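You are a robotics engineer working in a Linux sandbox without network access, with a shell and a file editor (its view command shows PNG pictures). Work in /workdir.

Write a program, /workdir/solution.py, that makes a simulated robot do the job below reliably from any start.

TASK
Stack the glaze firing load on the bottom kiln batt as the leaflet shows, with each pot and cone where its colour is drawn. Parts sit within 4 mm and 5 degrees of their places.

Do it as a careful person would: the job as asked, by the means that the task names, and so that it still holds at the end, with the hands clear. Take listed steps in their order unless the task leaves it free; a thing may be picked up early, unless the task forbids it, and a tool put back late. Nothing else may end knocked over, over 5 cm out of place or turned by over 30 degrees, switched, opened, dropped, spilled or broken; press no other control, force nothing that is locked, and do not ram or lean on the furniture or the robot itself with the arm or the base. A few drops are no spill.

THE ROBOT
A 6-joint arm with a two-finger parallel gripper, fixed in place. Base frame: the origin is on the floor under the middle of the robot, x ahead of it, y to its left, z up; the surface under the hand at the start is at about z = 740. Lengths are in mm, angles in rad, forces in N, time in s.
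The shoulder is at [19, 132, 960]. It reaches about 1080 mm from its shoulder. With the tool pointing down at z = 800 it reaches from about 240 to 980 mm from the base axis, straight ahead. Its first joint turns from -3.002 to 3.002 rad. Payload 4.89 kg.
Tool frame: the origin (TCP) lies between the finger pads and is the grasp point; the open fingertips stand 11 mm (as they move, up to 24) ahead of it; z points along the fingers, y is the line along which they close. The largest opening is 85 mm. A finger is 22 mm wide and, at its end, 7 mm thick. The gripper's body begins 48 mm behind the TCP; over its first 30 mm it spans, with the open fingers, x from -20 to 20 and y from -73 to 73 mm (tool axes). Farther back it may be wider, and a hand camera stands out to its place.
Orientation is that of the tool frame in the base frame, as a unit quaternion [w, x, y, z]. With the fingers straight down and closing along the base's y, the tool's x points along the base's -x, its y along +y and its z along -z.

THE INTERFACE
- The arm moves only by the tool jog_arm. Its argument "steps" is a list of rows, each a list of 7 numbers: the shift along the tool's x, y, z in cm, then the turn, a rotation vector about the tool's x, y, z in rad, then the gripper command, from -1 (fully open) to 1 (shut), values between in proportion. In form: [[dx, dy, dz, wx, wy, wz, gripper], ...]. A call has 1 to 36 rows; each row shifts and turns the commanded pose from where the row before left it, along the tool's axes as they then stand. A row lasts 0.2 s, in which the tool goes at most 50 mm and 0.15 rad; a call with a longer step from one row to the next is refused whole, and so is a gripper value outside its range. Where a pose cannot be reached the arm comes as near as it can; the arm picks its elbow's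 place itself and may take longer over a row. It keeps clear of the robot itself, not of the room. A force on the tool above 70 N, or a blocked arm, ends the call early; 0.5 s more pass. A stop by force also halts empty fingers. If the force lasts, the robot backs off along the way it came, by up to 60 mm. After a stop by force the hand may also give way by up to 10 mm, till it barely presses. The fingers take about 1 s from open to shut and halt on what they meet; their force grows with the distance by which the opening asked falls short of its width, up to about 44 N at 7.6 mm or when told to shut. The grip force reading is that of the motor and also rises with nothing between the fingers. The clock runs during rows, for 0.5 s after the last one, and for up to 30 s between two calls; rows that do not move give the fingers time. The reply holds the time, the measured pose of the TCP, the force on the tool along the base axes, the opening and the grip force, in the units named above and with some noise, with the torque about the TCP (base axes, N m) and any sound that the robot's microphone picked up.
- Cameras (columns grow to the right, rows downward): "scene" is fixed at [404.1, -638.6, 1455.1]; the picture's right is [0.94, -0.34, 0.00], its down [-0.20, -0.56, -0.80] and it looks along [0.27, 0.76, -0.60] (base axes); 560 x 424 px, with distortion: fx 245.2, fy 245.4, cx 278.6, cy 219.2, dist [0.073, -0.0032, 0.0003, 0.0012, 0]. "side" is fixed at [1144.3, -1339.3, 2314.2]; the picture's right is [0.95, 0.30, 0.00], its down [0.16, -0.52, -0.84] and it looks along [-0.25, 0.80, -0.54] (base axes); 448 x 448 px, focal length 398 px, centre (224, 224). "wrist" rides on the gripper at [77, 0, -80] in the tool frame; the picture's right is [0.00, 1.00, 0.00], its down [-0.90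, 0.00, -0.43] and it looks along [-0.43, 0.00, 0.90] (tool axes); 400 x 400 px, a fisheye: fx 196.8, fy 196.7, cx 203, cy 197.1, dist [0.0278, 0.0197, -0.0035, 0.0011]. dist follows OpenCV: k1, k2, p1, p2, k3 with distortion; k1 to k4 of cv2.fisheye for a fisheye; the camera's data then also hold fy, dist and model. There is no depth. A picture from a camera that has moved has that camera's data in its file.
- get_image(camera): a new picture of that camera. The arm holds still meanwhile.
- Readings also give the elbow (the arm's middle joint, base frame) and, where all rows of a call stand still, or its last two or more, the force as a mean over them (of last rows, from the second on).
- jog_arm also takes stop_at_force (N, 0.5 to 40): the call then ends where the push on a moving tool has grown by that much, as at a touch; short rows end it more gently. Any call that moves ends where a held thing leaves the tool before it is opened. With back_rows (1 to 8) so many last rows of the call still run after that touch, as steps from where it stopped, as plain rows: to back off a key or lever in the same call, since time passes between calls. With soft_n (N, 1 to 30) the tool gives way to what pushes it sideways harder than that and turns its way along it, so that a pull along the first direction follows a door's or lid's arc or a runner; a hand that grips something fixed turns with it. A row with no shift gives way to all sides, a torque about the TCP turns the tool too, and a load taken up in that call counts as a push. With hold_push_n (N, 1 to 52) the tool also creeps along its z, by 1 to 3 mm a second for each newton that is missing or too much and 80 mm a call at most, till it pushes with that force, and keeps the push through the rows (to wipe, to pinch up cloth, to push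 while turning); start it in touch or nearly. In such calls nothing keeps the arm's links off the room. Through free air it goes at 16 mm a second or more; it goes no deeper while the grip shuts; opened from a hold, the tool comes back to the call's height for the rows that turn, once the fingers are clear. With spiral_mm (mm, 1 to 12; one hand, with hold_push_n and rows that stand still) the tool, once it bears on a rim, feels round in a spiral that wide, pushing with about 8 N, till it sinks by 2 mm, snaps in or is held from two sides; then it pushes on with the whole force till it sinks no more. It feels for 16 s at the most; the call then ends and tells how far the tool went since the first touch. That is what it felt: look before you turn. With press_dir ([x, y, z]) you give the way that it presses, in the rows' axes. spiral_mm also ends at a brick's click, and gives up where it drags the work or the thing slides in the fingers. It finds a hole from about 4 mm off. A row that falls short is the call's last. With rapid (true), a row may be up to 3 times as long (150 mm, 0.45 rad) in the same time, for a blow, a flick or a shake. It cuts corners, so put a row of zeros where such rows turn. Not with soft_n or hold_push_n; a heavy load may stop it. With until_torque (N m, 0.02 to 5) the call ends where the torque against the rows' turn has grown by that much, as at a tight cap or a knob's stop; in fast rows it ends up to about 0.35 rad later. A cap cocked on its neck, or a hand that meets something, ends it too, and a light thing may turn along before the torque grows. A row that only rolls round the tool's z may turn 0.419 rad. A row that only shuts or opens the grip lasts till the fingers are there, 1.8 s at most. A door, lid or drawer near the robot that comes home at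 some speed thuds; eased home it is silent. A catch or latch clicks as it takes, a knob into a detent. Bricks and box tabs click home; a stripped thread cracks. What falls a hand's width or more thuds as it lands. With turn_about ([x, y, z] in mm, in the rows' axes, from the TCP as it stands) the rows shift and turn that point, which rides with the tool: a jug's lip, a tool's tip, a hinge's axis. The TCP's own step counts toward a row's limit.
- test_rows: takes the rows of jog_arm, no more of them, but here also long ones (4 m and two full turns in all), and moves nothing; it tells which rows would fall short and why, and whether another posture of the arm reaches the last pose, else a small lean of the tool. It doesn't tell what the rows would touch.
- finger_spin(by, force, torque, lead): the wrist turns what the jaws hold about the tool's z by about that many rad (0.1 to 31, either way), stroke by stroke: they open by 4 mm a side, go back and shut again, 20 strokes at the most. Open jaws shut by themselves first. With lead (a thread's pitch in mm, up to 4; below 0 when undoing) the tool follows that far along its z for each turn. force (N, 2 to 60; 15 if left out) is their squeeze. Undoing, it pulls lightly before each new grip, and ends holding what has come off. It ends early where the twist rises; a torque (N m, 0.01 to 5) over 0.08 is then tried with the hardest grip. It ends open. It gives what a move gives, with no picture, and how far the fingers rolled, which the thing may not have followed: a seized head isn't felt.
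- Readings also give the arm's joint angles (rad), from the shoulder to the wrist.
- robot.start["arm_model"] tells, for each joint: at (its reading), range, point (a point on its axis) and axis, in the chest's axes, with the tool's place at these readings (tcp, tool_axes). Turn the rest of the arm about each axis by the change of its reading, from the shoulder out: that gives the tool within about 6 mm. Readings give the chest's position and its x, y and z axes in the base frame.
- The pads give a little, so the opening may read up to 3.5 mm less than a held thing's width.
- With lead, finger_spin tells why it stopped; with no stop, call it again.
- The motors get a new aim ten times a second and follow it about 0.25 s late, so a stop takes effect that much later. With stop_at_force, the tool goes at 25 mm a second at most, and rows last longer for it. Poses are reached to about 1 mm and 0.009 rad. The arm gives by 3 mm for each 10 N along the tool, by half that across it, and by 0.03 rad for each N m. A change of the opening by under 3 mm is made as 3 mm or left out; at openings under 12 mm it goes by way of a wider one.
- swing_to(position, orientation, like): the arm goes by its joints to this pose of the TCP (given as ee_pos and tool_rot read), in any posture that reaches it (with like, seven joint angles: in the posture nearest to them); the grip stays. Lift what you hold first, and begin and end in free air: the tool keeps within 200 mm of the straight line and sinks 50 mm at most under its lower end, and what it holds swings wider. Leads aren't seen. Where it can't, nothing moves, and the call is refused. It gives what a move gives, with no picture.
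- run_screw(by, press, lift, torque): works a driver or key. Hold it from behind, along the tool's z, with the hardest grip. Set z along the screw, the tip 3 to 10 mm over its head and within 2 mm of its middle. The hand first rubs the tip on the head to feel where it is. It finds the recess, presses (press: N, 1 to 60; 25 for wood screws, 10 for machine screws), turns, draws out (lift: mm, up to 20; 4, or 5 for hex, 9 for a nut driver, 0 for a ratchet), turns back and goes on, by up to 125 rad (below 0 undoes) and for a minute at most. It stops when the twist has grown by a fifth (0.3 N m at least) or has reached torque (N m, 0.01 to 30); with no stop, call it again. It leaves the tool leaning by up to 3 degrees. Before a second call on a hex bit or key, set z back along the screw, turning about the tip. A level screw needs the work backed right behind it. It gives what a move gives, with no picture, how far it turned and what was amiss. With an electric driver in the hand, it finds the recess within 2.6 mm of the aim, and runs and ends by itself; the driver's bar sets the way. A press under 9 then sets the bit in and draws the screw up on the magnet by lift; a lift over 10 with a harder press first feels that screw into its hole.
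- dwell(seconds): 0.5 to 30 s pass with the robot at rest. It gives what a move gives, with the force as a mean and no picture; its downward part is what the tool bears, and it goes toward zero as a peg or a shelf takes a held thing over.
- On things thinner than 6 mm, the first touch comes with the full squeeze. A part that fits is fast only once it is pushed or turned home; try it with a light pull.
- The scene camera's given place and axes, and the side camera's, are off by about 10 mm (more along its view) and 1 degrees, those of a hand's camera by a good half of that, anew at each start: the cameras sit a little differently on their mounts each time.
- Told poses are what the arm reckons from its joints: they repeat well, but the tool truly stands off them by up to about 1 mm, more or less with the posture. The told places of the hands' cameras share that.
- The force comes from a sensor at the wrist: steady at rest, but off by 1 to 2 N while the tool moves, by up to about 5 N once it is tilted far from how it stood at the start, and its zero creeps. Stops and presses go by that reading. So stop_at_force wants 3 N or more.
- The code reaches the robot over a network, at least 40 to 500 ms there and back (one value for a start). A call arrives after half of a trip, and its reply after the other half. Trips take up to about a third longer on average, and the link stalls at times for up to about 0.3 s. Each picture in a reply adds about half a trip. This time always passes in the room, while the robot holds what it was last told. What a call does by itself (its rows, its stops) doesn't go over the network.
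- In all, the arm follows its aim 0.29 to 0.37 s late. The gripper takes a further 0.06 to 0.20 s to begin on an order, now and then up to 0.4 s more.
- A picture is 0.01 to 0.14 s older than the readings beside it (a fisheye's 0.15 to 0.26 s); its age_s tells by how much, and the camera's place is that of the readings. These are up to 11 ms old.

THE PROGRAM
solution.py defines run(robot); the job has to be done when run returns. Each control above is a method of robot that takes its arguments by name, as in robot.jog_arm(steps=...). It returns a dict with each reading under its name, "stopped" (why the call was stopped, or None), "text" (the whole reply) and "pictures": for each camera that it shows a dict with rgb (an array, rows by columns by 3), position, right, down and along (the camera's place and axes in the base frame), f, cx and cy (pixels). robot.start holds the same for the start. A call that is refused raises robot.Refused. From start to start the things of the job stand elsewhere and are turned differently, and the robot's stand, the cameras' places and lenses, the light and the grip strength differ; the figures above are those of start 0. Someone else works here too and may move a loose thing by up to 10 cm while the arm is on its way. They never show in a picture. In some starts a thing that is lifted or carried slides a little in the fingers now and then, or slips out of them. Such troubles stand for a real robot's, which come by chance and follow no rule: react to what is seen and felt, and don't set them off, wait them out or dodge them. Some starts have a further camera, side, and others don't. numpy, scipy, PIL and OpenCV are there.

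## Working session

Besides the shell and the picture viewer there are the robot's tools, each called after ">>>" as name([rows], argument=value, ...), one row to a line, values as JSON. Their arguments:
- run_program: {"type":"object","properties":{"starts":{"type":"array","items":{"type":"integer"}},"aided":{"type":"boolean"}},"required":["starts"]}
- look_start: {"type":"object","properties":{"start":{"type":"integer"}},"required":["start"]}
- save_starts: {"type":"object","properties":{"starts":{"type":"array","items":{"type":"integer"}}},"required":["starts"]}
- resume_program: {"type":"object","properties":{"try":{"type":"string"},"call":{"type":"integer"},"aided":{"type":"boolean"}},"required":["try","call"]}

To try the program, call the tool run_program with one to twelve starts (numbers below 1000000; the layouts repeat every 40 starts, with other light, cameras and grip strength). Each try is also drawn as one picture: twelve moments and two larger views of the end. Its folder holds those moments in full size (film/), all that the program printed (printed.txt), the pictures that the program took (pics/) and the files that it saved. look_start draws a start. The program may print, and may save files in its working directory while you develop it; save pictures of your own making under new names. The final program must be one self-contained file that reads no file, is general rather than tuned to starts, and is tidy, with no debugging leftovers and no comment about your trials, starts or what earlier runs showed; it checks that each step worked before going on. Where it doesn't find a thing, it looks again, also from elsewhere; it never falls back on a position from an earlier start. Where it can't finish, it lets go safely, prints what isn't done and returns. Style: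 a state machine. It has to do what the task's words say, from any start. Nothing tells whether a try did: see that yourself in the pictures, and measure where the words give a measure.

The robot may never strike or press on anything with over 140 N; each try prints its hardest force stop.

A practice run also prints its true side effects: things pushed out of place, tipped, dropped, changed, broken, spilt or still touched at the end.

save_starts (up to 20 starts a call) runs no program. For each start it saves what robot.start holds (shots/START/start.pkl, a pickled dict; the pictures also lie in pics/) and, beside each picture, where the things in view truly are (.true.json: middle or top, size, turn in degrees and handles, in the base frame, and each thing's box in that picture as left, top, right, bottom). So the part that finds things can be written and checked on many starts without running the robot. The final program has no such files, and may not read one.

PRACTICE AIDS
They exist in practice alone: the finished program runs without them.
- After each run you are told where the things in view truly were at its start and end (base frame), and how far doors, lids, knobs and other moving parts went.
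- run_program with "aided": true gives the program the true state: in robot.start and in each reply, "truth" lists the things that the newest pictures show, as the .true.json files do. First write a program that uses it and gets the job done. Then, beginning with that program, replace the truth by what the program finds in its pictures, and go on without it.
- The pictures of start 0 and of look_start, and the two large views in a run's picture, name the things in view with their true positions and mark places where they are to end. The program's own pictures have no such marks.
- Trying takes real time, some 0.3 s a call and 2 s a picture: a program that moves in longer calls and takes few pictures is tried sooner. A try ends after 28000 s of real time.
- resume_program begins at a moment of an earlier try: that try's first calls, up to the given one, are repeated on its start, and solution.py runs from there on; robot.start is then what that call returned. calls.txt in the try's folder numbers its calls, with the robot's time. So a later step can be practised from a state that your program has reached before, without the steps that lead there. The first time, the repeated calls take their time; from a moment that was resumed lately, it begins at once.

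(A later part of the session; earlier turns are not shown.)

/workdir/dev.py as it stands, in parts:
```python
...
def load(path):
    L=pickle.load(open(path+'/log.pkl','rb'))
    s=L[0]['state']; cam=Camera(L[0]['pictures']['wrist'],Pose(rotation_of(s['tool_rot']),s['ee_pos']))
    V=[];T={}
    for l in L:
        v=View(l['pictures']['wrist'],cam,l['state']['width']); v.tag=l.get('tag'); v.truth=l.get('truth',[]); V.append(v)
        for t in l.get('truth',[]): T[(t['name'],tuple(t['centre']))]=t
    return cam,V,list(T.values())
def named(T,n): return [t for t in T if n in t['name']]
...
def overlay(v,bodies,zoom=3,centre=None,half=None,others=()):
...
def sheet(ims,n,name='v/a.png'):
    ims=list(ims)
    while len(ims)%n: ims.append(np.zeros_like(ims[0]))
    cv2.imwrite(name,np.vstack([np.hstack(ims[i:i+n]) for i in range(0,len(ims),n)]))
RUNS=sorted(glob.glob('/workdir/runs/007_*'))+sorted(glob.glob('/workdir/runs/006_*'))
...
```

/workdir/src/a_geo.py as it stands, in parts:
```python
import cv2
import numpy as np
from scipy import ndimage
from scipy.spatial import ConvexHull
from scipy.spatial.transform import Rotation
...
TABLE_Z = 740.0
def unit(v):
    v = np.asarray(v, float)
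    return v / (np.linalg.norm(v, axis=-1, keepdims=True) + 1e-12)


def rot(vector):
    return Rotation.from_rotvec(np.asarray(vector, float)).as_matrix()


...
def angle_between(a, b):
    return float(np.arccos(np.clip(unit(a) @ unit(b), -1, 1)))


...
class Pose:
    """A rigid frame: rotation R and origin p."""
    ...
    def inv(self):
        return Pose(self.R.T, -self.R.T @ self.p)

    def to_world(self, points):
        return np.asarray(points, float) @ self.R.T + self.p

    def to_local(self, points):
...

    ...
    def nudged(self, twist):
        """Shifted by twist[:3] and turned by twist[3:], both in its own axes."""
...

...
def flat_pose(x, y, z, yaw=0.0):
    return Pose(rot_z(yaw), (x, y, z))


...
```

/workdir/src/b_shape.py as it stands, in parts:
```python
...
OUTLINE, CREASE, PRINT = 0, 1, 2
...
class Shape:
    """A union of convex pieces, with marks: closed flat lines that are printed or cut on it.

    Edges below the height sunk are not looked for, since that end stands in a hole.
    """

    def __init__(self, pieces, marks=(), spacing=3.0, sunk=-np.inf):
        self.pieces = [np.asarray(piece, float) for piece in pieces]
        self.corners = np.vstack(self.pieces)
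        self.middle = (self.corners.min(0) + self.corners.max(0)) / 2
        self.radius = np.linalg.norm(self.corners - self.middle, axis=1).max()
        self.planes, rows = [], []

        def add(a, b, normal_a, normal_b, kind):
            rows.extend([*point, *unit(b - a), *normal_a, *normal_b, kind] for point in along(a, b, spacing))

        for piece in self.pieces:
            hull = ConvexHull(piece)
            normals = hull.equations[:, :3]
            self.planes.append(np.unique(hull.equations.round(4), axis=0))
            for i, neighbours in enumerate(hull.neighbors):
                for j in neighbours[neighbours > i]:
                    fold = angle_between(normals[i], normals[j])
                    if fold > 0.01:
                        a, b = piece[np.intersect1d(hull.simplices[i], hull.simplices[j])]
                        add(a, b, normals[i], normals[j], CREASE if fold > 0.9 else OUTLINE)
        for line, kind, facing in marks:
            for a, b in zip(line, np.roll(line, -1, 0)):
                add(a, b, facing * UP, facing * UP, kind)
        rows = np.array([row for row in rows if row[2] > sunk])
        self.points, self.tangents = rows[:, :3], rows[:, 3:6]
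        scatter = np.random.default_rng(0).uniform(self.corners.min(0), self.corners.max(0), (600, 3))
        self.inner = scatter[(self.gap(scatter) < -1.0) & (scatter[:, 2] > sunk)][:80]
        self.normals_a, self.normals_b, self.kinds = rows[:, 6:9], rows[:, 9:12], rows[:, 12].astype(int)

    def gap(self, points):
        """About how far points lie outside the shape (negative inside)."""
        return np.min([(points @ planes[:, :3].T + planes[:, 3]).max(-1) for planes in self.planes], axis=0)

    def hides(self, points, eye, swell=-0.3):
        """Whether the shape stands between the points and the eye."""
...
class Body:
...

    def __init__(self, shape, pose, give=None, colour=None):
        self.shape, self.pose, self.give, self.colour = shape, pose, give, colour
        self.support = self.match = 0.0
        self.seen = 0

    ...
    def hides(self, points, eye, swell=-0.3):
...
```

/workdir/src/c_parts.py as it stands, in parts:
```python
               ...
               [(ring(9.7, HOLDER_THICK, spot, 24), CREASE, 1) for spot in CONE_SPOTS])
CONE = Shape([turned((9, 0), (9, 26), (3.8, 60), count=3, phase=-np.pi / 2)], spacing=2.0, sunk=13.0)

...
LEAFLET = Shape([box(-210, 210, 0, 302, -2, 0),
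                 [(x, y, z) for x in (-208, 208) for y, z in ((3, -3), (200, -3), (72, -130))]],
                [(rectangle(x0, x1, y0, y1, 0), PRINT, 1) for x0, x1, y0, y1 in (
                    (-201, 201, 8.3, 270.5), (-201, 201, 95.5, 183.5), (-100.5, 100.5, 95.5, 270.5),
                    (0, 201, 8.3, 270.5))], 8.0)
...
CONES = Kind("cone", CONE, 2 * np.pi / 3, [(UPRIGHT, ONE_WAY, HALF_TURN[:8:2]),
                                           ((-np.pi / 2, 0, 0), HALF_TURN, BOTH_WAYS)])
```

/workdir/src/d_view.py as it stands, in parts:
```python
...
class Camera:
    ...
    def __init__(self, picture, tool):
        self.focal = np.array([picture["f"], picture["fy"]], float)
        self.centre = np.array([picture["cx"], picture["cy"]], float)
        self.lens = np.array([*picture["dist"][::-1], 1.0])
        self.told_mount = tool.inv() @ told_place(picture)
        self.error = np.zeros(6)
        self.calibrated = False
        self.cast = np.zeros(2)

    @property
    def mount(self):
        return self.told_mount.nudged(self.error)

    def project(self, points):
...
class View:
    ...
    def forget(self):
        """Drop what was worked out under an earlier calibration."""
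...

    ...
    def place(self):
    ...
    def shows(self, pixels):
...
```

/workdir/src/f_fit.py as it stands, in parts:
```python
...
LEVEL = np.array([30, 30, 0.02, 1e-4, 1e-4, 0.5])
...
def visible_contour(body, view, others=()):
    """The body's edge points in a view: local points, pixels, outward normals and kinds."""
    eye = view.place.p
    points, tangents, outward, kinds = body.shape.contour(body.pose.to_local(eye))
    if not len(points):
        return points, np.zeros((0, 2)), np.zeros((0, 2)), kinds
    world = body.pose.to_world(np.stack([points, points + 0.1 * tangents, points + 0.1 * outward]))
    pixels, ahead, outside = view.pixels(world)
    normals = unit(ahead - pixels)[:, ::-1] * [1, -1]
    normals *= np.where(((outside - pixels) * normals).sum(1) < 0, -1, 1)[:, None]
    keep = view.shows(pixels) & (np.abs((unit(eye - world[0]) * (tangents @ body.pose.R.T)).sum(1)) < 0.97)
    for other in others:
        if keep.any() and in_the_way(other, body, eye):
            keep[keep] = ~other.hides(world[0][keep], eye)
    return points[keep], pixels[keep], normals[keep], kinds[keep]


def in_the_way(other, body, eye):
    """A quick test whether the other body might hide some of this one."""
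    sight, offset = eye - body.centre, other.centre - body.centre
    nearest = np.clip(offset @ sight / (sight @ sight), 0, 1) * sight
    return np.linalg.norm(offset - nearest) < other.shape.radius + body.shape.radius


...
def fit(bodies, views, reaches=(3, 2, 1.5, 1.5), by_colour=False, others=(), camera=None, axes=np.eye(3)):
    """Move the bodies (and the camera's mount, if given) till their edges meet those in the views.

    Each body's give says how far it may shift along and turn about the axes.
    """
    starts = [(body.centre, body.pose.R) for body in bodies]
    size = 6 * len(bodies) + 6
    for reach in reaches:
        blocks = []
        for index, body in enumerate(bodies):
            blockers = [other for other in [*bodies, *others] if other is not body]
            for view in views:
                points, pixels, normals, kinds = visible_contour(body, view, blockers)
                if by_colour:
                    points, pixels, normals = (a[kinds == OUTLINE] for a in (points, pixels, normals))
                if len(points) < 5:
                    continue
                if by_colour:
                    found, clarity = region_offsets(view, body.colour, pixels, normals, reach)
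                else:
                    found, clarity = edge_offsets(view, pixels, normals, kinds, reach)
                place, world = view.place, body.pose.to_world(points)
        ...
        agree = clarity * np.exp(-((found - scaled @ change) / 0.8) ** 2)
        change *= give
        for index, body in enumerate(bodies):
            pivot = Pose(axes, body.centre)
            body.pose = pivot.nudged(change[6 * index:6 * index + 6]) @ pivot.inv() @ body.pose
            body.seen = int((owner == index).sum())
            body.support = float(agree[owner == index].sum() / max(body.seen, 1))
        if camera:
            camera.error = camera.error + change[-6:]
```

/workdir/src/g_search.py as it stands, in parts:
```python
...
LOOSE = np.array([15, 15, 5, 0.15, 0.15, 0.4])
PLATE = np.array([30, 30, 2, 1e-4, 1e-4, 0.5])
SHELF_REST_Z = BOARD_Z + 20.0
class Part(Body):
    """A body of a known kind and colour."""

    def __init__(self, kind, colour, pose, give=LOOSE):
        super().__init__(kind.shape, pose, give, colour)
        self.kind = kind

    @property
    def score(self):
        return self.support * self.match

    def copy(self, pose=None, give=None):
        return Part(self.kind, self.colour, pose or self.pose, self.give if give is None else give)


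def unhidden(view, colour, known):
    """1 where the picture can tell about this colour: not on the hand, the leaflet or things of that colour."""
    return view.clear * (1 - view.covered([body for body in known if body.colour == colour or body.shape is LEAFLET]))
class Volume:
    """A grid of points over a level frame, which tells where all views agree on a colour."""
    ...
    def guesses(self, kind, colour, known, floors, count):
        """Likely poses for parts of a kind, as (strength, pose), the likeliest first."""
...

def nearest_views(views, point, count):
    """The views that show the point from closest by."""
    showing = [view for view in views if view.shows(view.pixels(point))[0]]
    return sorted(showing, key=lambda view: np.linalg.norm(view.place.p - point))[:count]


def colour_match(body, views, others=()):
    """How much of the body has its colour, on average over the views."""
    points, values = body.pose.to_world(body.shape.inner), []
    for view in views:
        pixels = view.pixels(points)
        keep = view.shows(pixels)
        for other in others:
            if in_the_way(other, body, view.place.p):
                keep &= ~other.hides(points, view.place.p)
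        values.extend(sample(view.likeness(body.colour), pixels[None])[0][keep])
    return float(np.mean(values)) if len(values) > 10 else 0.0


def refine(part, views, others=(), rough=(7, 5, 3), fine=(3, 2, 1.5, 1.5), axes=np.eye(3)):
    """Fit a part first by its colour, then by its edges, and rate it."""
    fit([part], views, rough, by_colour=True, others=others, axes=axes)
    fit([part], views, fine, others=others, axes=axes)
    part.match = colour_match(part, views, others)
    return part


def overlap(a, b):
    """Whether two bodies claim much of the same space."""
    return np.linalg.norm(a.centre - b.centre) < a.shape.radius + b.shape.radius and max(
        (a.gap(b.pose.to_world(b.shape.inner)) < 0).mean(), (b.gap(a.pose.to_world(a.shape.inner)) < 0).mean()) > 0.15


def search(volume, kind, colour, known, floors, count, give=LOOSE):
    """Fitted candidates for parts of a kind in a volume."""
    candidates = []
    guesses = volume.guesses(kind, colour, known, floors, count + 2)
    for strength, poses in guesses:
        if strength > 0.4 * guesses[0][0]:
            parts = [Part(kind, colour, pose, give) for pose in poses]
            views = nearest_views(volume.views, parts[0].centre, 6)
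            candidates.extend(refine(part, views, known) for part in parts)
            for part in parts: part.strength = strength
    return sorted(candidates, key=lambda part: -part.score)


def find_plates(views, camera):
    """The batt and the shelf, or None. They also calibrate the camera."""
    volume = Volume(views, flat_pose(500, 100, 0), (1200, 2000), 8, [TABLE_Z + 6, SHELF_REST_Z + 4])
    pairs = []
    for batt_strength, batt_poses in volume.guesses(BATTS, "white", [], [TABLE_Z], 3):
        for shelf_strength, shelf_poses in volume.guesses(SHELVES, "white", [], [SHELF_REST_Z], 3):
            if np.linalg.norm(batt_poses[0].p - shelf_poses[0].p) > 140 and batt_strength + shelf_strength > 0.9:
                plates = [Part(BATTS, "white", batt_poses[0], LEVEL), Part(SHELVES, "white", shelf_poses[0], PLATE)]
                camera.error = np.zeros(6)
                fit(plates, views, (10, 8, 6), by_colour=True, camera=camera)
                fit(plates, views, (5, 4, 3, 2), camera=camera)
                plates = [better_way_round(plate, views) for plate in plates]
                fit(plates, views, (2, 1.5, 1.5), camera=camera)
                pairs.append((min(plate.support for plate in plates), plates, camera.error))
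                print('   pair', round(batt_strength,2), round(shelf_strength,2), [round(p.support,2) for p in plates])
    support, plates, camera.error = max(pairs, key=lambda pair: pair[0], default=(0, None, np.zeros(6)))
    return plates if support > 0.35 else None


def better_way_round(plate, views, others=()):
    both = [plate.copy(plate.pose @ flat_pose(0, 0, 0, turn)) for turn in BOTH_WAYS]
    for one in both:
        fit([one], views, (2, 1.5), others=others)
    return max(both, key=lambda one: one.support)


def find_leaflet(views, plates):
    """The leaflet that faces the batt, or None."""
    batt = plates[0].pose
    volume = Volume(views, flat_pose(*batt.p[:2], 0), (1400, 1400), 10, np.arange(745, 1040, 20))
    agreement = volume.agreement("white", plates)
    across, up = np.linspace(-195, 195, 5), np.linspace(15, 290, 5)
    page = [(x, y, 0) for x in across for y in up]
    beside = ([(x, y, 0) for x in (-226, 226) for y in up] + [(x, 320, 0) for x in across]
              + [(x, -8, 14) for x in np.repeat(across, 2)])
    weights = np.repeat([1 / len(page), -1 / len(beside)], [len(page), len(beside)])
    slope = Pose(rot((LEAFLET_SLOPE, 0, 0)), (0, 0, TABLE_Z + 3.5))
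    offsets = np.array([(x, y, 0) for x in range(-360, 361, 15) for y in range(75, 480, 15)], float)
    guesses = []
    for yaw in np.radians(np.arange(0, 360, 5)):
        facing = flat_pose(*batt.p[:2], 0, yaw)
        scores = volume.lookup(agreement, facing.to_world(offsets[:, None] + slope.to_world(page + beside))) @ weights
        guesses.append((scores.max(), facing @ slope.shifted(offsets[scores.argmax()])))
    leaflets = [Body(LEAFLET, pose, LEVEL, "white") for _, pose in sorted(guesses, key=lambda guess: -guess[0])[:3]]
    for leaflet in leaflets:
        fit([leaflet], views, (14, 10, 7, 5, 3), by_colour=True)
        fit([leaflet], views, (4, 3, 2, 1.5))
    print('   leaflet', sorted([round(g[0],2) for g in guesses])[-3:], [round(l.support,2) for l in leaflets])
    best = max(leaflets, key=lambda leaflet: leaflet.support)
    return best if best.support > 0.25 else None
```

```bash
cd /workdir; python3 - <<'E'
s=open('/workdir/src/g_search.py').read()
a=s.index("    pairs = []\n"); b=s.index("def better_way_round")
s=s[:a]+'''    pairs = [(strength + other_strength, batt[0], shelf[0])
             for strength, batt in volume.guesses(BATTS, "white", [], [TABLE_Z], 3)
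             for other_strength, shelf in volume.guesses(SHELVES, "white", [], [SHELF_REST_Z], 3)
             if np.linalg.norm(batt[0].p - shelf[0].p) > 140]
    for _, batt, shelf in sorted(pairs, key=lambda pair: -pair[0]):
        plates = [Part(BATTS, "white", batt, LEVEL), Part(SHELVES, "white", shelf, PLATE)]
        fit(plates, views, (10, 8, 6), by_colour=True, camera=camera)
        fit(plates, views, (5, 4, 3, 2), camera=camera)
        plates = [better_way_round(plate, views) for plate in plates]
        fit(plates, views, (2, 1.5, 1.5), camera=camera)
        if min(plate.support for plate in plates) > 0.42:
            return plates
        camera.error = np.zeros(6)
    return None


'''+s[b:]
s=s.replace("    print('   leaflet', sorted([round(g[0],2) for g in guesses])[-3:], [round(l.support,2) for l in leaflets])\n","")
open('/workdir/src/g_search.py','w').write(s)
s=open('/workdir/dev.py').read()
s+='''
def setup(r):
    cam,V,T=load(r); O=[v for v in V if v.tag=='over']
    P=find_plates(O,cam); cam.calibrated=True
    for v in V: v.forget()
    fit(P,V,(3,2,1.5,1.5),camera=cam)
    L=find_leaflet(O,P)
    return cam,V,T,P,L
def F(x,n=1): return np.round(np.asarray(x,float),n).tolist()
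'''
open('/workdir/dev.py','w').write(s)
E
cat > t.py <<'E'
from dev import *
SET=[(SETTERS,'white',3),(PROPS,'white',3),(HOLDERS,'terracotta',1)]+[(POTS,c,1) for c in 'blue yellow teal pink green'.split()]+[(CONES,c,1) for c in('red','white','grey')]
for r in [RUNS[int(a)] for a in sys.argv[1:]]:
    cam,V,T,P,L=setup(r); S=[v for v in V if v.tag in('survey','over')]; t0=time.time()
    fr=flat_pose(*L.pose.p[:2],0,L.pose.yaw)@flat_pose(0,-230,0)
    vol=Volume(S,fr,(1160,580),4,np.arange(745.5,812,9)); print(r[-8:],'vol',round(time.time()-t0,1))
    for kind,col,n in SET:
        t0=time.time(); C=search(vol,kind,col,P+[L],[740,749],n); K=[]
        for c in C:
            if not any(overlap(c,k) for k in K): K.append(c); c.second=None
            else:
                k=[k for k in K if overlap(c,k)][0]
                if k.second is None and angle_between(k.pose.R[:,2],c.pose.R[:,2])>.6: k.second=c.score
        tt=[t for t in T if kind.name in t['name'].split()[-1] and (kind not in(POTS,CONES) or col in t['name'])]
        def d(c):
            if not tt: return '?'
            e=min((c.centre-t['centre'] for t in tt),key=np.linalg.norm); return F(e,0) if np.linalg.norm(e)<20 else 'X'
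        print(' ',kind.name,col,round(time.time()-t0,1),*[f"[{c.strength:.2f} {c.support:.2f} {c.match:.2f} 2nd {(c.second or 0)/c.score:.2f} t{np.degrees(c.pose.tilt):.0f} {d(c)}]" for c in K[:n+1]])
E
python3 t.py 0 3 5
```

```text
7_start0 vol 0.6
  setter white 0.8 [0.84 0.69 0.92 2nd 0.90 t178 [1.0, -1.0, 1.0]] [0.80 0.54 0.89 2nd 0.80 t157 [1.0, 0.0, 6.0]] [0.67 0.50 0.88 2nd 0.81 t165 [1.0, -1.0, 5.0]] [0.42 0.18 0.61 2nd 0.87 t170 X]
  prop white 1.0 [0.61 0.64 0.93 2nd 0.27 t0 [1.0, -1.0, -0.0]] [0.52 0.66 0.74 2nd 0.00 t0 [1.0, -1.0, 0.0]] [0.50 0.53 0.92 2nd 0.33 t0 [1.0, -0.0, 0.0]] [0.48 0.32 0.77 2nd 0.63 t60 X]
  holder terracotta 1.2 [0.84 0.73 0.93 2nd 0.91 t1 [1.0, -1.0, 0.0]]
  pot blue 0.7 [0.68 0.66 0.91 2nd 0.36 t1 [1.0, -1.0, -0.0]]
  pot yellow 1.8 [0.38 0.70 0.94 2nd 0.49 t1 [1.0, -0.0, -1.0]]
  pot teal 1.3 [0.68 0.63 0.93 2nd 0.49 t1 [1.0, -1.0, -0.0]]
  pot pink 0.8 [0.66 0.62 0.87 2nd 0.58 t0 [1.0, -1.0, -0.0]]
  pot green 1.0 [0.31 0.67 0.90 2nd 0.43 t0 [1.0, -1.0, -0.0]]
  cone red 0.5 [0.67 0.53 0.98 2nd 0.36 t1 [1.0, -1.0, -0.0]] [0.32 0.24 0.52 2nd 0.00 t95 X]
  cone white 0.6 [0.63 0.59 0.91 2nd 0.00 t1 [-3.0, 1.0, 1.0]] [0.60 0.47 0.89 2nd 0.90 t102 X]
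  cone grey 0.9 [0.67 0.49 0.94 2nd 0.00 t0 ?] [0.67 0.46 0.76 2nd 0.00 t8 ?]
_start84 vol 0.6
  setter white 0.7 [0.81 0.69 0.91 2nd 0.98 t0 [1.0, 1.0, 1.0]] [0.43 0.67 0.91 2nd 0.90 t1 [-0.0, 0.0, 1.0]] [0.77 0.54 0.93 2nd 0.87 t164 [0.0, 1.0, 6.0]] [0.49 0.20 0.48 2nd 0.88 t165 X]
  prop white 1.1 [0.70 0.66 0.95 2nd 0.00 t0 [0.0, 1.0, 1.0]] [0.60 0.64 0.91 2nd 0.28 t1 [1.0, 1.0, 0.0]] [0.52 0.64 0.82 2nd 0.00 t0 [0.0, 0.0, 0.0]] [0.47 0.48 0.60 2nd 0.81 t98 X]
  holder terracotta 1.5 [0.77 0.82 0.90 2nd 0.96 t1 [0.0, 0.0, 0.0]]
  pot blue 0.9 [0.69 0.70 0.91 2nd 0.48 t0 [0.0, 1.0, -0.0]]
  pot yellow 1.7 [0.69 0.69 0.93 2nd 0.45 t1 [0.0, 1.0, 0.0]]
  pot teal 1.3 [0.32 0.65 0.91 2nd 0.42 t1 [-0.0, 0.0, 0.0]]
  pot pink 1.2 [0.69 0.67 0.93 2nd 0.36 t0 [-0.0, 0.0, -0.0]]
  pot green 1.9 [0.69 0.59 0.94 2nd 0.44 t60 [-0.0, 1.0, 1.0]]
  cone red 0.6 [0.75 0.51 0.98 2nd 0.33 t1 [0.0, 1.0, -0.0]]
  cone white 1.0 [0.68 0.71 0.96 2nd 0.83 t94 X] [0.62 0.64 0.91 2nd 0.00 t0 [-3.0, 3.0, 0.0]]
  cone grey 0.9 [0.71 0.43 0.97 2nd 0.00 t0 ?] [0.42 0.45 0.48 2nd 0.70 t85 ?]
_start89 vol 0.6
  setter white 1.0 [0.80 0.58 0.95 2nd 0.76 t166 [1.0, 0.0, 6.0]] [0.74 0.61 0.86 2nd 0.83 t20 [0.0, 1.0, 0.0]] [0.83 0.55 0.90 2nd 0.84 t166 [1.0, 0.0, 6.0]] [0.48 0.28 0.79 2nd 0.87 t146 X]
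  prop white 1.5 [0.49 0.73 0.93 2nd 0.73 t89 [1.0, 1.0, -1.0]] [0.69 0.64 0.97 2nd 0.00 t0 [1.0, 1.0, 0.0]] [0.62 0.64 0.95 2nd 0.33 t0 [1.0, 1.0, 0.0]] [0.49 0.29 0.76 2nd 0.81 t70 X]
  holder terracotta 1.5 [0.79 0.84 0.94 2nd 0.97 t1 [1.0, 0.0, 0.0]]
  pot blue 1.6 [0.29 0.68 0.90 2nd 0.43 t0 [1.0, 0.0, -0.0]]
  pot yellow 1.3 [0.30 0.73 0.92 2nd 0.50 t0 [1.0, 1.0, -1.0]]
  pot teal 1.6 [0.30 0.66 0.93 2nd 0.49 t0 [1.0, 0.0, -0.0]]
  pot pink 0.7 [0.72 0.69 0.91 2nd 0.47 t1 [1.0, 0.0, -0.0]]
  pot green 1.7 [0.30 0.69 0.89 2nd 0.37 t0 [0.0, 1.0, -0.0]]
  cone red 0.6 [0.67 0.66 0.93 2nd 0.31 t1 [1.0, 1.0, -0.0]] [0.32 0.27 0.47 2nd 0.00 t102 X]
  cone white 1.0 [0.67 0.61 0.97 2nd 0.00 t0 [1.0, 1.0, 1.0]] [0.54 0.61 0.78 2nd 0.64 t123 X]
  cone grey 0.8 [0.63 0.57 0.82 2nd 0.00 t0 ?] [0.41 0.48 0.36 2nd 0.88 t97 ?]
```

```bash
cd /workdir; cat > t.py <<'E'
from dev import *
ims=[]
for r in [RUNS[0],RUNS[5]]:
    cam,V,T,P,L=setup(r)
    for t in named(T,'setter'):
        if r==RUNS[5] and t['tilt']<5: continue
        print(t)
        vs=nearest_views(V,np.array(t['centre']),4)
        c=Part(SETTERS,'white',Pose(np.eye(3),np.array(t['centre'])-[0,0,3]),LOOSE*[1,1,1,2,2,1]); refine(c,vs); print(F(c.centre),F(c.pose.R[:,2],2),c.support)
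        for v in vs:
            h=45*197/np.linalg.norm(v.place.p-c.centre)
            ims+=[cv2.resize(overlay(v,b,6,c.centre,h),(200,200)) for b in([],[c])]
sheet(ims,8)
E
python3 t.py
```

```text
{'name': 'round setter', 'centre': [905.0, -318.0, 754.0], 'size': [51.0, 51.0, 11.0], 'yaw': 90.0, 'tilt': 0, 'foot_top_z': [749.0, 760.0]}
[906.2, -319.0, 757.8] [0.25, -0.17, 0.95] 0.4407967353338628
{'name': 'round setter', 'centre': [729.0, -231.0, 754.0], 'size': [51.0, 51.0, 11.0], 'yaw': 17.0, 'tilt': 0, 'foot_top_z': [749.0, 760.0]}
[729.7, -231.7, 758.1] [0.04, -0.22, 0.97] 0.3711381113432901
{'name': 'round setter', 'centre': [942.0, -91.0, 751.0], 'size': [51.0, 51.0, 11.0], 'yaw': 81.0, 'tilt': 14, 'foot_top_z': [739.0, 764.0]}
[942.9, -92.1, 751.7] [-0.02, 0.23, 0.97] 0.668442279036508
{'name': 'round setter', 'centre': [945.0, 2.0, 754.0], 'size': [51.0, 51.0, 11.0], 'yaw': 129.0, 'tilt': 21, 'foot_top_z': [736.0, 772.0]}
[945.3, 2.9, 754.3] [-0.01, 0.34, 0.94] 0.6648941674392773
```

View /workdir/v/a.png

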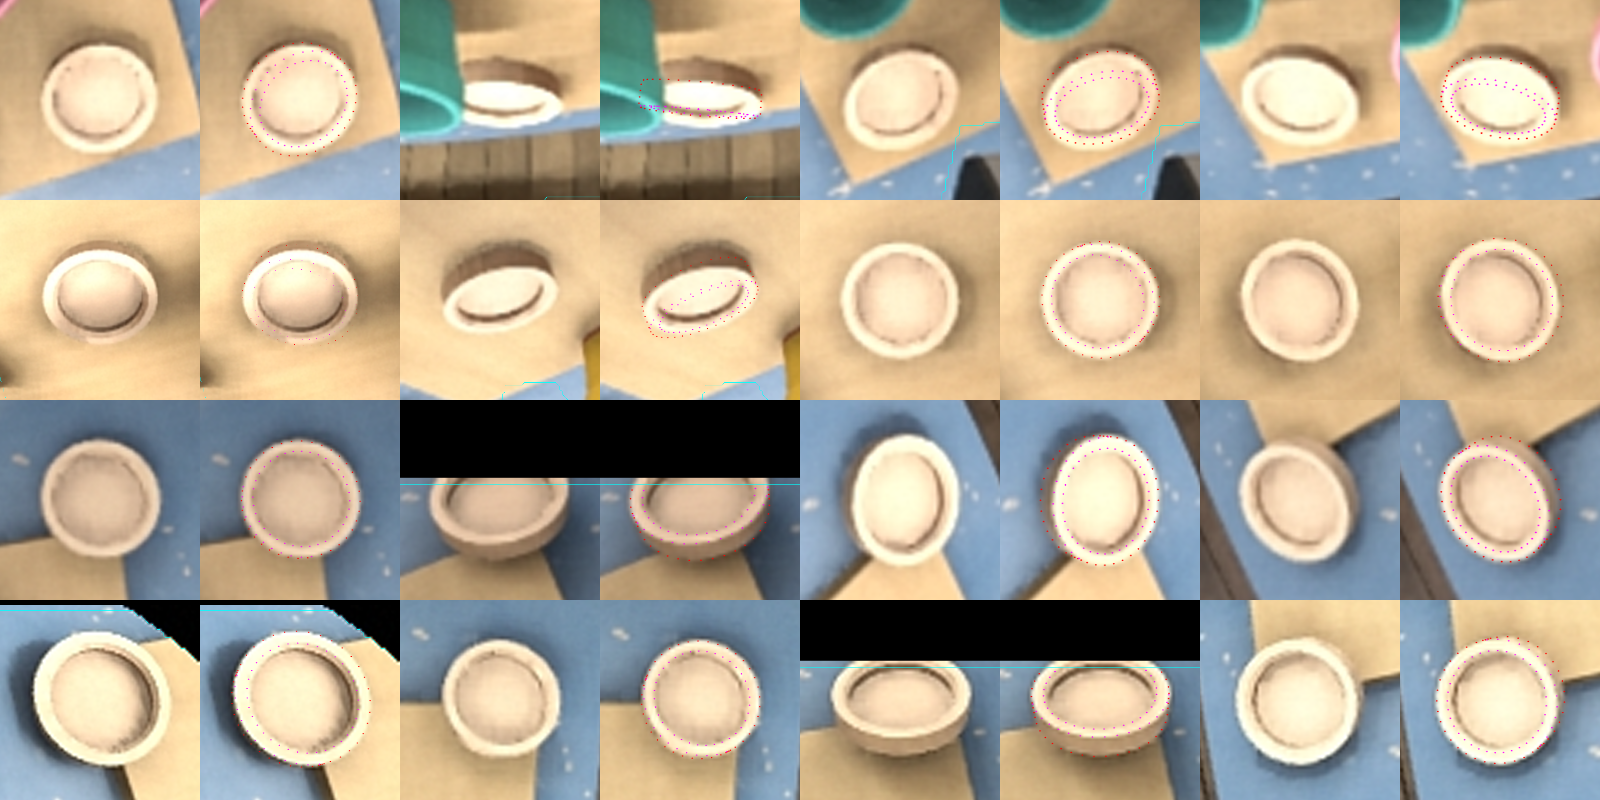

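```bash
cd /workdir; python3 - <<'E'
s=open('/workdir/src/g_search.py').read()
a=s.index("def refine("); b=s.index("def overlap(")
s=s[:a]+'''def refine(part, views, others=(), rough_give=LEVEL, rough=(7, 5, 3), axes=np.eye(3)):
    """A copy of the part, fitted first by its colour and then by its edges, and rated."""
    fitted = part.copy(give=rough_give)
    fit([fitted], views, rough, by_colour=True, others=others, axes=axes)
    fitted.give = part.give
    fit([fitted], views, (3.5, 2.5, 1.5, 1.5), others=others, axes=axes)
    fitted.match = colour_match(fitted, views, others)
    return fitted


def polish(part, views, others=()):
    """The best of several fits that begin near the part's pose."""
    tries = [refine(part, views, others), refine(part, views, others, LOOSE)]
    for lean in 0.25 * np.array([(1, 0, 0), (-1, 0, 0), (0, 1, 0), (0, -1, 0)]):
        pivot = Pose(p=tries[0].centre)
        leaning = part.copy(Pose(rot(lean), pivot.p) @ pivot.inv() @ tries[0].pose)
        tries.append(refine(leaning, views, others, rough=()))
    return max(tries, key=lambda one: one.score)


'''+s[b:]
a=s.index("def search("); b=s.index("def find_plates")
s=s[:a]+'''def search(volume, kind, colour, known, floors, count):
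    """Up to count parts of a kind and colour in a volume, the surest first."""
    guesses, candidates, found = volume.guesses(kind, colour, known, floors, count + 2), [], []
    for strength, poses in guesses:
        if strength > 0.4 * guesses[0][0]:
            parts = [Part(kind, colour, pose) for pose in poses]
            views = nearest_views(volume.views, parts[0].centre, 6)
            best = max((refine(part, views, known) for part in parts), key=lambda one: one.score)
            if best.score > 0.15:
                candidates.append(max(best, polish(best, views, known), key=lambda one: one.score))
    for part in sorted(candidates, key=lambda one: -one.score):
        if part.score > 0.0 and not any(overlap(part, other) for other in [*known, *found]):
            found.append(part)
    return found#[:count]


'''+s[b:]
s=s.replace("        return self.support * self.match\n","        return self.support * self.match * (1.0 if self.pose.tilt < 0.7 else 0.8)\n")
open('/workdir/src/g_search.py','w').write(s)
E
cat > t_search.py <<'E'
from dev import *
SET=[(POTS,c,1) for c in 'blue yellow teal pink green'.split()]+[(HOLDERS,'terracotta',1),(SETTERS,'white',3),(PROPS,'white',3)]+[(CONES,c,1) for c in('red','white','grey')]
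for r in [RUNS[int(a)] for a in sys.argv[1:]]:
    cam,V,T,P,L=setup(r); S=[v for v in V if v.tag in('survey','over')]; t0=time.time()
    fr=flat_pose(*L.pose.p[:2],0,L.pose.yaw)@flat_pose(0,-230,0)
    vol=Volume(S,fr,(1160,580),4,np.arange(745.5,812,9)); known=P+[L]; o=[]
    for kind,col,n in SET:
        K=search(vol,kind,col,known,[740,749],n); known+=K[:n]
        tt=[t for t in T if kind.name in t['name'].split()[-1] and (kind not in(POTS,CONES) or col in t['name'])]
        def d(c):
            if not tt: return '?' if c.pose.tilt<.1 else f'?t{np.degrees(c.pose.tilt):.0f}'
            t=min(tt,key=lambda t:np.linalg.norm(c.centre-t['centre'])); e=np.linalg.norm(c.centre-t['centre']); dt=np.degrees(c.pose.tilt)-t['tilt']
            return 'X' if e>20 else '' if e<(4.6 if kind is CONES else 3) and abs(dt)<4 else f'!{e:.0f}mm{dt:.0f}deg'
        o.append(kind.name[0]+col[0]+':'+','.join(f"{c.score*100:.0f}{d(c)}" for c in K[:n])+(f"({K[n].score*100:.0f})" if len(K)>n else ''))
    print(r[-8:],round(time.time()-t0),*o,flush=True)
E
export OMP_NUM_THREADS=1 OPENBLAS_NUM_THREADS=1; python3 t_search.py 0 1 2 3 4 5 > /tmp/a & python3 t_search.py 6 7 8 9 10 11 > /tmp/b; wait; cat /tmp/a /tmp/b
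```

```text
7_start0 30 pb:60 py:66 pt:59 pp:56 pg:61 ht:68 sw:58,56,53 pw:60,51,49(21) cr:51 cw:54(46) cg:47?(29)
start112 31 pb:59 py:64 pt:55 pp:55 pg:57 ht:60 sw:65,60,56(20) pw:56,55,49(26) cr:55 cw:49!5mm0deg(48) cg:47(29)
_start82 25 pb:57 py:59 pt:52 pp:56 pg:55 ht:69 sw:63,55,52!2mm138deg(24) pw:57,50,23X(19) cr:52 cw:50(39) cg:52?(31)
_start84 21 pb:64 py:66 pt:60 pp:62 pg:44 ht:74 sw:63,62,60 pw:62,58,52(26) cr:50 cw:58(55) cg:42?(25)
_start85 23 pb:60 py:66 pt:55 pp:59 pg:56 ht:70 sw:67,64,61 pw:60,58,49(26) cr:56 cw:59!5mm1deg(50) cg:45?(31)
_start89 22 pb:62 py:69 pt:62 pp:63 pg:61 ht:80 sw:56!1mm178deg,56,52 pw:62,61,54 cr:62 cw:59(45) cg:46?
_start95 29 pb:55 py:60 pt:53 pp:57 pg:54 ht:75 sw:63,57!2mm178deg,51!1mm140deg pw:58,54,48(26) cr:50 cw:60X(59) cg:48?(24)
_start98 30 pb:61 py:68 pt:70 pp:61 pg:63 ht:75 sw:57,56!2mm178deg,51 pw:62,50,40(22) cr:64 cw:59X(55) cg:51?(20)
_start44 28 pb:54 py:58 pt:47 pp:51 pg:39 ht:50!4mm1deg sw:55,54,18X pw:57!4mm1deg,56!3mm0deg,55(21) cr:45!7mm6deg cw:53X(50) cg:47?t17(41)
_start45 21 pb:51 py:55 pt:47 pp:47 pg:49 ht:62 sw:59,54,52 pw:56,52,46(25) cr:46 cw:51!5mm0deg(46) cg:42?(26)
_start53 22 pb:53 py:57 pt:51 pp:49 pg:58 ht:74 sw:65,61,60(25) pw:53,47,42 cr:47 cw:77(45) cg:45?(28)
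_start58 19 pb:51 py:58 pt:58 pp:53 pg:52 ht:68 sw:57,51,49 pw:48,44,42(25) cr:42!5mm1deg cw:54X(51) cg:48?(26)
```

```bash
cd /workdir; export OMP_NUM_THREADS=1 OPENBLAS_NUM_THREADS=1; python3 -m cProfile -s tottime t_search.py 2 | head -24 | cut -c1-150
```

```text
_start82 26 pb:57 py:59 pt:52 pp:56 pg:55 ht:69 sw:63,55,52!2mm138deg(24) pw:57,50,23X(19) cr:52 cw:50(39) cg:52?(31)
         13653688 function calls (13636309 primitive calls) in 29.100 seconds

   Ordered by: internal time

   ncalls  tottime  percall  cumtime  percall filename:lineno(function)
   398521    2.807    0.000    2.807    0.000 {method 'reduce' of 'numpy.ufunc' objects}
    58664    1.585    0.000    1.585    0.000 {remap}
      595    1.451    0.002    1.451    0.002 {filter2D}
    20438    1.373    0.000    2.090    0.000 b_shape.py:69(hides)
     1024    1.357    0.001   21.945    0.021 f_fit.py:73(fit)
   591918    1.357    0.000    1.458    0.000 a_geo.py:56(to_world)
    38992    1.212    0.000    1.932    0.000 d_view.py:94(project)
   176969    1.181    0.000    4.154    0.000 f_fit.py:27(in_the_way)
    17116    1.021    0.000   11.287    0.001 f_fit.py:10(visible_contour)
    17116    0.842    0.000    2.612    0.000 b_shape.py:79(contour)
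    17026    0.783    0.000    0.991    0.000 f_fit.py:39(strongest)
   234529    0.765    0.000    1.691    0.000 _linalg.py:2623(norm)
    88225    0.679    0.000    0.697    0.000 a_geo.py:18(rot)
    17026    0.601    0.000    0.639    0.000 f_fit.py:34(search_lines)
    12072    0.582    0.000    3.563    0.000 f_fit.py:50(edge_offsets)
    34052    0.544    0.000    1.878    0.000 numeric.py:1556(cross)
    38992    0.517    0.000    0.712    0.000 _polynomial_impl.py:711(polyval)
   204521    0.465    0.000    0.718    0.000 numeric.py:1420(normalize_axis_tuple)
```

```bash
cd /workdir; python3 - <<'E'
import re
def sub(f,a,b,n=1):
    s=open(f).read(); assert a in s,(f,a); open(f,'w').write(s.replace(a,b))
f='src/d_view.py'
sub(f,'''        self.error = np.zeros(6)
        self.calibrated = False
        self.cast = np.zeros(2)

    @property
    def mount(self):
        return self.told_mount.nudged(self.error)
''','''        self.correct(np.zeros(6))
        self.calibrated = False
        self.cast = np.zeros(2)

    def correct(self, error):
        self.error, self.mount = error, self.told_mount.nudged(error)
''')
f='src/f_fit.py'
sub(f,"camera.error = camera.error + change[-6:]","camera.correct(camera.error + change[-6:])")
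sub(f,'''    keep = view.shows(pixels) & (np.abs((unit(eye - world[0]) * (tangents @ body.pose.R.T)).sum(1)) < 0.97)
    for other in others:
        if keep.any() and in_the_way(other, body, eye):
''','''    end_on = np.abs((unit(eye - world[0]) * (tangents @ body.pose.R.T)).sum(1)) > 0.97
    keep = view.shows(pixels) & ~end_on & (points[:, 2] > body.sunk)
    for other in others:
        if keep.any():
''')
sub(f,'''def in_the_way(other, body, eye):
    """A quick test whether the other body might hide some of this one."""
    sight, offset = eye - body.centre, other.centre - body.centre
    nearest = np.clip(offset @ sight / (sight @ sight), 0, 1) * sight
    return np.linalg.norm(offset - nearest) < other.shape.radius + body.shape.radius
''','''def in_the_way(others, body, eye):
    """Those of the other bodies that might hide some of this one."""
    line = np.linspace(body.centre, eye, 16)
    return [other for other in others if other is not body and other.gap(line).min() < body.shape.radius + 10
            and other.top > body.bottom + 1]
''')
sub(f,'''    size = 6 * len(bodies) + 6
''','''    blockers = [[in_the_way([*bodies, *others], body, view.place.p) for view in views] for body in bodies]
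    size = 6 * len(bodies) + 6
''')
sub(f,'''            blockers = [other for other in [*bodies, *others] if other is not body]
            for view in views:
                points, pixels, normals, kinds = visible_contour(body, view, blockers)
''','''            for view, hiding in zip(views, blockers[index]):
                points, pixels, normals, kinds = visible_contour(body, view, hiding)
''')
f='src/g_search.py'
sub(f,"camera.error = np.zeros(6)","camera.correct(np.zeros(6))")
sub(f,'''        for other in others:
            if in_the_way(other, body, view.place.p):
                keep &= ~other.hides(points, view.place.p)
''','''        for other in in_the_way(others, body, view.place.p):
            keep &= ~other.hides(points, view.place.p)
''')
sub(f,'''        self.kind = kind

    @property
    def score(self):
        return self.support * self.match * (1.0 if self.pose.tilt < 0.7 else 0.8)
''','''        self.kind, self.held = kind, False

    @property
    def sunk(self):
        """A standing cone's foot is out of sight in its hole."""
        return 12.0 if self.kind is CONES and self.pose.tilt < 0.5 and not self.held else -np.inf

    @property
    def score(self):
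        return self.support * self.match

    @property
    def rank(self):
        """The score, with a lead for parts that stand as they should."""
        return self.score * (1.0 if self.pose.tilt < 0.7 else 0.7)
''')
sub(f,'''        return Part(self.kind, self.colour, pose or self.pose, self.give if give is None else give)
''','''        twin = copy.copy(self)
        twin.pose, twin.give = pose or self.pose, self.give if give is None else give
        return twin
''')
sub(f,"for part in sorted(candidates, key=lambda one: -one.score):","for part in sorted(candidates, key=lambda one: -one.rank):")
sub(f,'''def nearest_views(views, point, count):
    """The views that show the point from closest by."""
    showing = [view for view in views if view.shows(view.pixels(point))[0]]
''','''def nearest_views(views, point, count, known=()):
    """The views that show the point from closest by."""
    screens = [body for body in known if body.shape is LEAFLET]
    showing = [view for view in views if view.shows(view.pixels(point))[0]
               and not any(screen.hides(point[None], view.place.p)[0] for screen in screens)]
''')
sub(f,"views = nearest_views(volume.views, parts[0].centre, 6)","views = nearest_views(volume.views, parts[0].centre, 5, known)")
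sub(f,'''            if best.score > 0.15:
                candidates.append(max(best, polish(best, views, known), key=lambda one: one.score))
    for part in sorted(candidates, key=lambda one: -one.rank):
        if part.score > 0.0 and not any(overlap(part, other) for other in [*known, *found]):
            found.append(part)
''','''            if best.score > 0.2 and not any(overlap(best, other) and best.rank < 0.5 * other.rank for other in candidates):
                best = max(best, polish(best, views, known), key=lambda one: one.score)
            candidates.append(best)
    for part in sorted(candidates, key=lambda one: -one.rank):
        if part.score > 0.0 and not any(overlap(part, other) for other in [*known, *found]):
            found.append(part)
''')
sub('src/a_geo.py',"import cv2\n","import copy\nfrom functools import lru_cache\n\nimport cv2\n")
sub('src/a_geo.py',"import ConvexHull","import ConvexHull, cKDTree")
f='src/b_shape.py'
sub(f,'''    """A union of convex pieces, with marks: closed flat lines that are printed or cut on it.

    Edges below the height sunk are not looked for, since that end stands in a hole.
    """
''','''    """A union of convex pieces, with marks: closed flat lines that are printed or cut on it."""
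''')
sub(f,", spacing=3.0, sunk=-np.inf):",", spacing=3.0):")
sub(f,"        self.planes, rows = [], []\n","        self.planes, rows, skin = [], [], []\n        random = np.random.default_rng(0)\n")
sub(f,'''            for i, neighbours in enumerate(hull.neighbors):
''','''            triangles = piece[hull.simplices]
            areas = np.linalg.norm(np.cross(*np.diff(triangles, axis=1).swapaxes(0, 1)), axis=1)
            chosen = random.choice(len(areas), int(hull.area / (1.5 * spacing) ** 2), p=areas / areas.sum())
            skin.append((random.dirichlet([1, 1, 1], len(chosen))[..., None] * triangles[chosen]).sum(1))
            for i, neighbours in enumerate(hull.neighbors):
''')
sub(f,"rows = np.array([row for row in rows if row[2] > sunk])","rows = np.array(rows)")
sub(f,'''        scatter = np.random.default_rng(0).uniform(self.corners.min(0), self.corners.max(0), (600, 3))
        self.inner = scatter[(self.gap(scatter) < -1.0) & (scatter[:, 2] > sunk)][:80]
''','')
sub(f,'''rows[:, 12].astype(int)
''','''rows[:, 12].astype(int)
        self.frame = np.vstack([self.corners, self.points[self.kinds == CREASE]])
        self.skin = np.vstack([self.frame, *skin])
        scatter = random.uniform(self.corners.min(0), self.corners.max(0), (600, 3))
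        self.inner = scatter[self.gap(scatter) < -1.0][:80]
''')
sub(f,'''    def __init__(self, shape, pose, give=None, colour=None):''','''    sunk = -np.inf

    def __init__(self, shape, pose, give=None, colour=None):''')
sub(f,'''    def gap(self, points):
        return self.shape.gap(self.pose''','''    @property
    def bottom(self):
        return self.pose.p[2] + (self.shape.corners @ self.pose.R[2]).min()

    @property
    def top(self):
        return self.pose.p[2] + (self.shape.corners @ self.pose.R[2]).max()

    def gap(self, points):
        return self.shape.gap(self.pose''')
sub('src/c_parts.py',", spacing=2.0, sunk=13.0)",", spacing=2.0)")
sub('src/g_search.py',"points, values = body.pose.to_world(body.shape.inner), []","points, values = body.pose.to_world(body.shape.inner[body.shape.inner[:, 2] > body.sunk]), []")
sub('t_search.py',"flat_pose(0,-230,0)","flat_pose(0,-180,0)")
sub('t_search.py',"(1160,580)","(1200,720)")
E
export OMP_NUM_THREADS=1 OPENBLAS_NUM_THREADS=1; python3 t_search.py 0 1 2 3 4 5 > /tmp/a & python3 t_search.py 6 7 8 9 10 11 > /tmp/b; wait; cat /tmp/a /tmp/b
```

```text
7_start0 16 pb:61 py:67 pt:61 pp:58 pg:62 ht:71 sw:57,57,53(10) pw:61,47,46(56) cr:53(10) cw:54(52) cg:50?(29)
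start112 14 pb:61 py:67 pt:55 pp:55 pg:56 ht:62 sw:66,61,58(18) pw:55,51,51(54) cr:54 cw:59X(56) cg:45(44)
_start82 15 pb:57 py:59 pt:53 pp:55 pg:55 ht:70 sw:62,56,51 pw:56,49,45(56) cr:52 cw:65X(52) cg:54?(46)
_start84 16 pb:66 py:66 pt:59 pp:62 pg:57 ht:75 sw:65,62,59(10) pw:63,57,47(56) cr:51(9) cw:57(55) cg:43?(28)
_start85 17 pb:59 py:68 pt:56 pp:59 pg:57 ht:72 sw:67,63,62(13) pw:61,57,60(28) cr:56 cw:59(47) cg:46?(39)
_start89 15 pb:61 py:68 pt:63 pp:65 pg:62 ht:82 sw:57,55,52(13) pw:60,60,63(59) cr:63 cw:62(60) cg:47?(26)
_start95 17 pb:55 py:60 pt:54 pp:59 pg:53 ht:77 sw:65,54,51(38) pw:58,55,48(57) cr:51!5mm0deg cw:55(45) cg:47?(28)
_start98 12 pb:62 py:71 pt:72 pp:65(15) pg:61 ht:76 sw:61,53,52(42) pw:62,60X,37(30) cr:63(16) cw:58(55) cg:52?(18)
_start44 15 pb:53 py:62 pt:47 pp:51 pg:49 ht:54!3mm1deg sw:58,55,16X(12) pw:56,55!3mm0deg,54!4mm1deg(42) cr:45!7mm6deg cw:62X(53) cg:40?(30)
_start45 15 pb:51 py:57 pt:48 pp:47 pg:49 ht:66 sw:60,54,54(14) pw:56,51,55X(54) cr:48 cw:52(38) cg:42?(38)
_start53 18 pb:54 py:58 pt:52 pp:53 pg:58 ht:74 sw:65,64,61(27) pw:52,48,53(7) cr:53(11) cw:81(39) cg:47?(31)
_start58 14 pb:51 py:61 pt:58 pp:56(23) pg:49 ht:69 sw:57,51,50(8) pw:51,42,41X(39) cr:42!5mm1deg(11) cw:53(51) cg:50?(14)
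```

```bash
cd /workdir; cat > t.py <<'E'
from dev import *
ims=[]
for r in [RUNS[i] for i in (0,1,2,7)]:
    cam,V,T,P,L=setup(r); S=[v for v in V if v.tag in('survey','over')]
    fr=flat_pose(*L.pose.p[:2],0,L.pose.yaw)@flat_pose(0,-180,0)
    vol=Volume(S,fr,(1200,720),4,np.arange(745.5,812,9)); known=P+[L]
    for kind,n in((SETTERS,3),(PROPS,3),(CONES,1)):
        K=search(vol,kind,'white',known,[740,749],n)
        for c in K:
            if min(np.linalg.norm(c.centre-t['centre']) for t in T)<15: known=known+[c]
            elif c.score>.35:
                vs=nearest_views(S,c.centre,5,known); print(kind.name,F(fr.to_local(c.centre)),F([c.support,c.match,c.pose.tilt],2),c.seen,len(vs))
                for v in (vs+vs)[:2]: ims.append(cv2.resize(overlay(v,[c],4,c.centre,60*197/np.linalg.norm(v.place.p-c.centre),known),(200,200)))
sheet(ims,8)
E
python3 t.py
```

```text
prop [176.4, 357.0, 754.2] [0.58, 0.97, 1.19] 232 2
cone [208.1, 359.5, 770.9] [0.54, 0.96, 0.26] 139 2
cone [459.9, 231.3, 775.5] [0.59, 0.77, 0.31] 195 5
cone [144.6, 365.4, 761.1] [0.54, 0.96, 1.43] 195 2
cone [468.0, 246.3, 745.9] [0.51, 0.95, 1.52] 356 4
prop [174.4, 358.7, 752.3] [0.58, 0.93, 1.19] 234 2
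cone [143.6, 361.9, 769.8] [0.66, 0.9, 0.15] 139 2
cone [151.2, 360.4, 777.6] [0.62, 0.9, 0.27] 139 2
cone [181.2, 369.1, 752.0] [0.62, 0.82, 1.2] 218 2
cone [563.0, 267.6, 744.6] [0.52, 0.97, 1.47] 367 4
prop [180.3, 355.9, 768.2] [0.58, 0.97, 1.29] 203 2
cone [147.9, 361.6, 774.2] [0.68, 0.97, 0.29] 164 2
cone [199.0, 362.0, 772.8] [0.54, 0.96, 0.13] 139 2
cone [128.1, 368.0, 756.9] [0.58, 0.96, 1.64] 179 2
cone [562.1, 289.8, 741.2] [0.53, 0.95, 1.42] 384 4
setter [-189.0, 346.4, 753.5] [0.42, 0.99, 2.63] 84 2
prop [-179.4, 356.4, 761.6] [0.6, 0.99, 1.12] 237 2
cone [-137.1, 366.1, 765.6] [0.69, 0.98, 0.17] 164 2
cone [-115.0, 368.9, 750.5] [0.73, 0.98, 1.41] 179 3
cone [-181.8, 369.8, 745.7] [0.59, 0.99, 1.54] 204 2
cone [431.1, 33.3, 759.2] [0.48, 0.9, 1.63] 174 2
```

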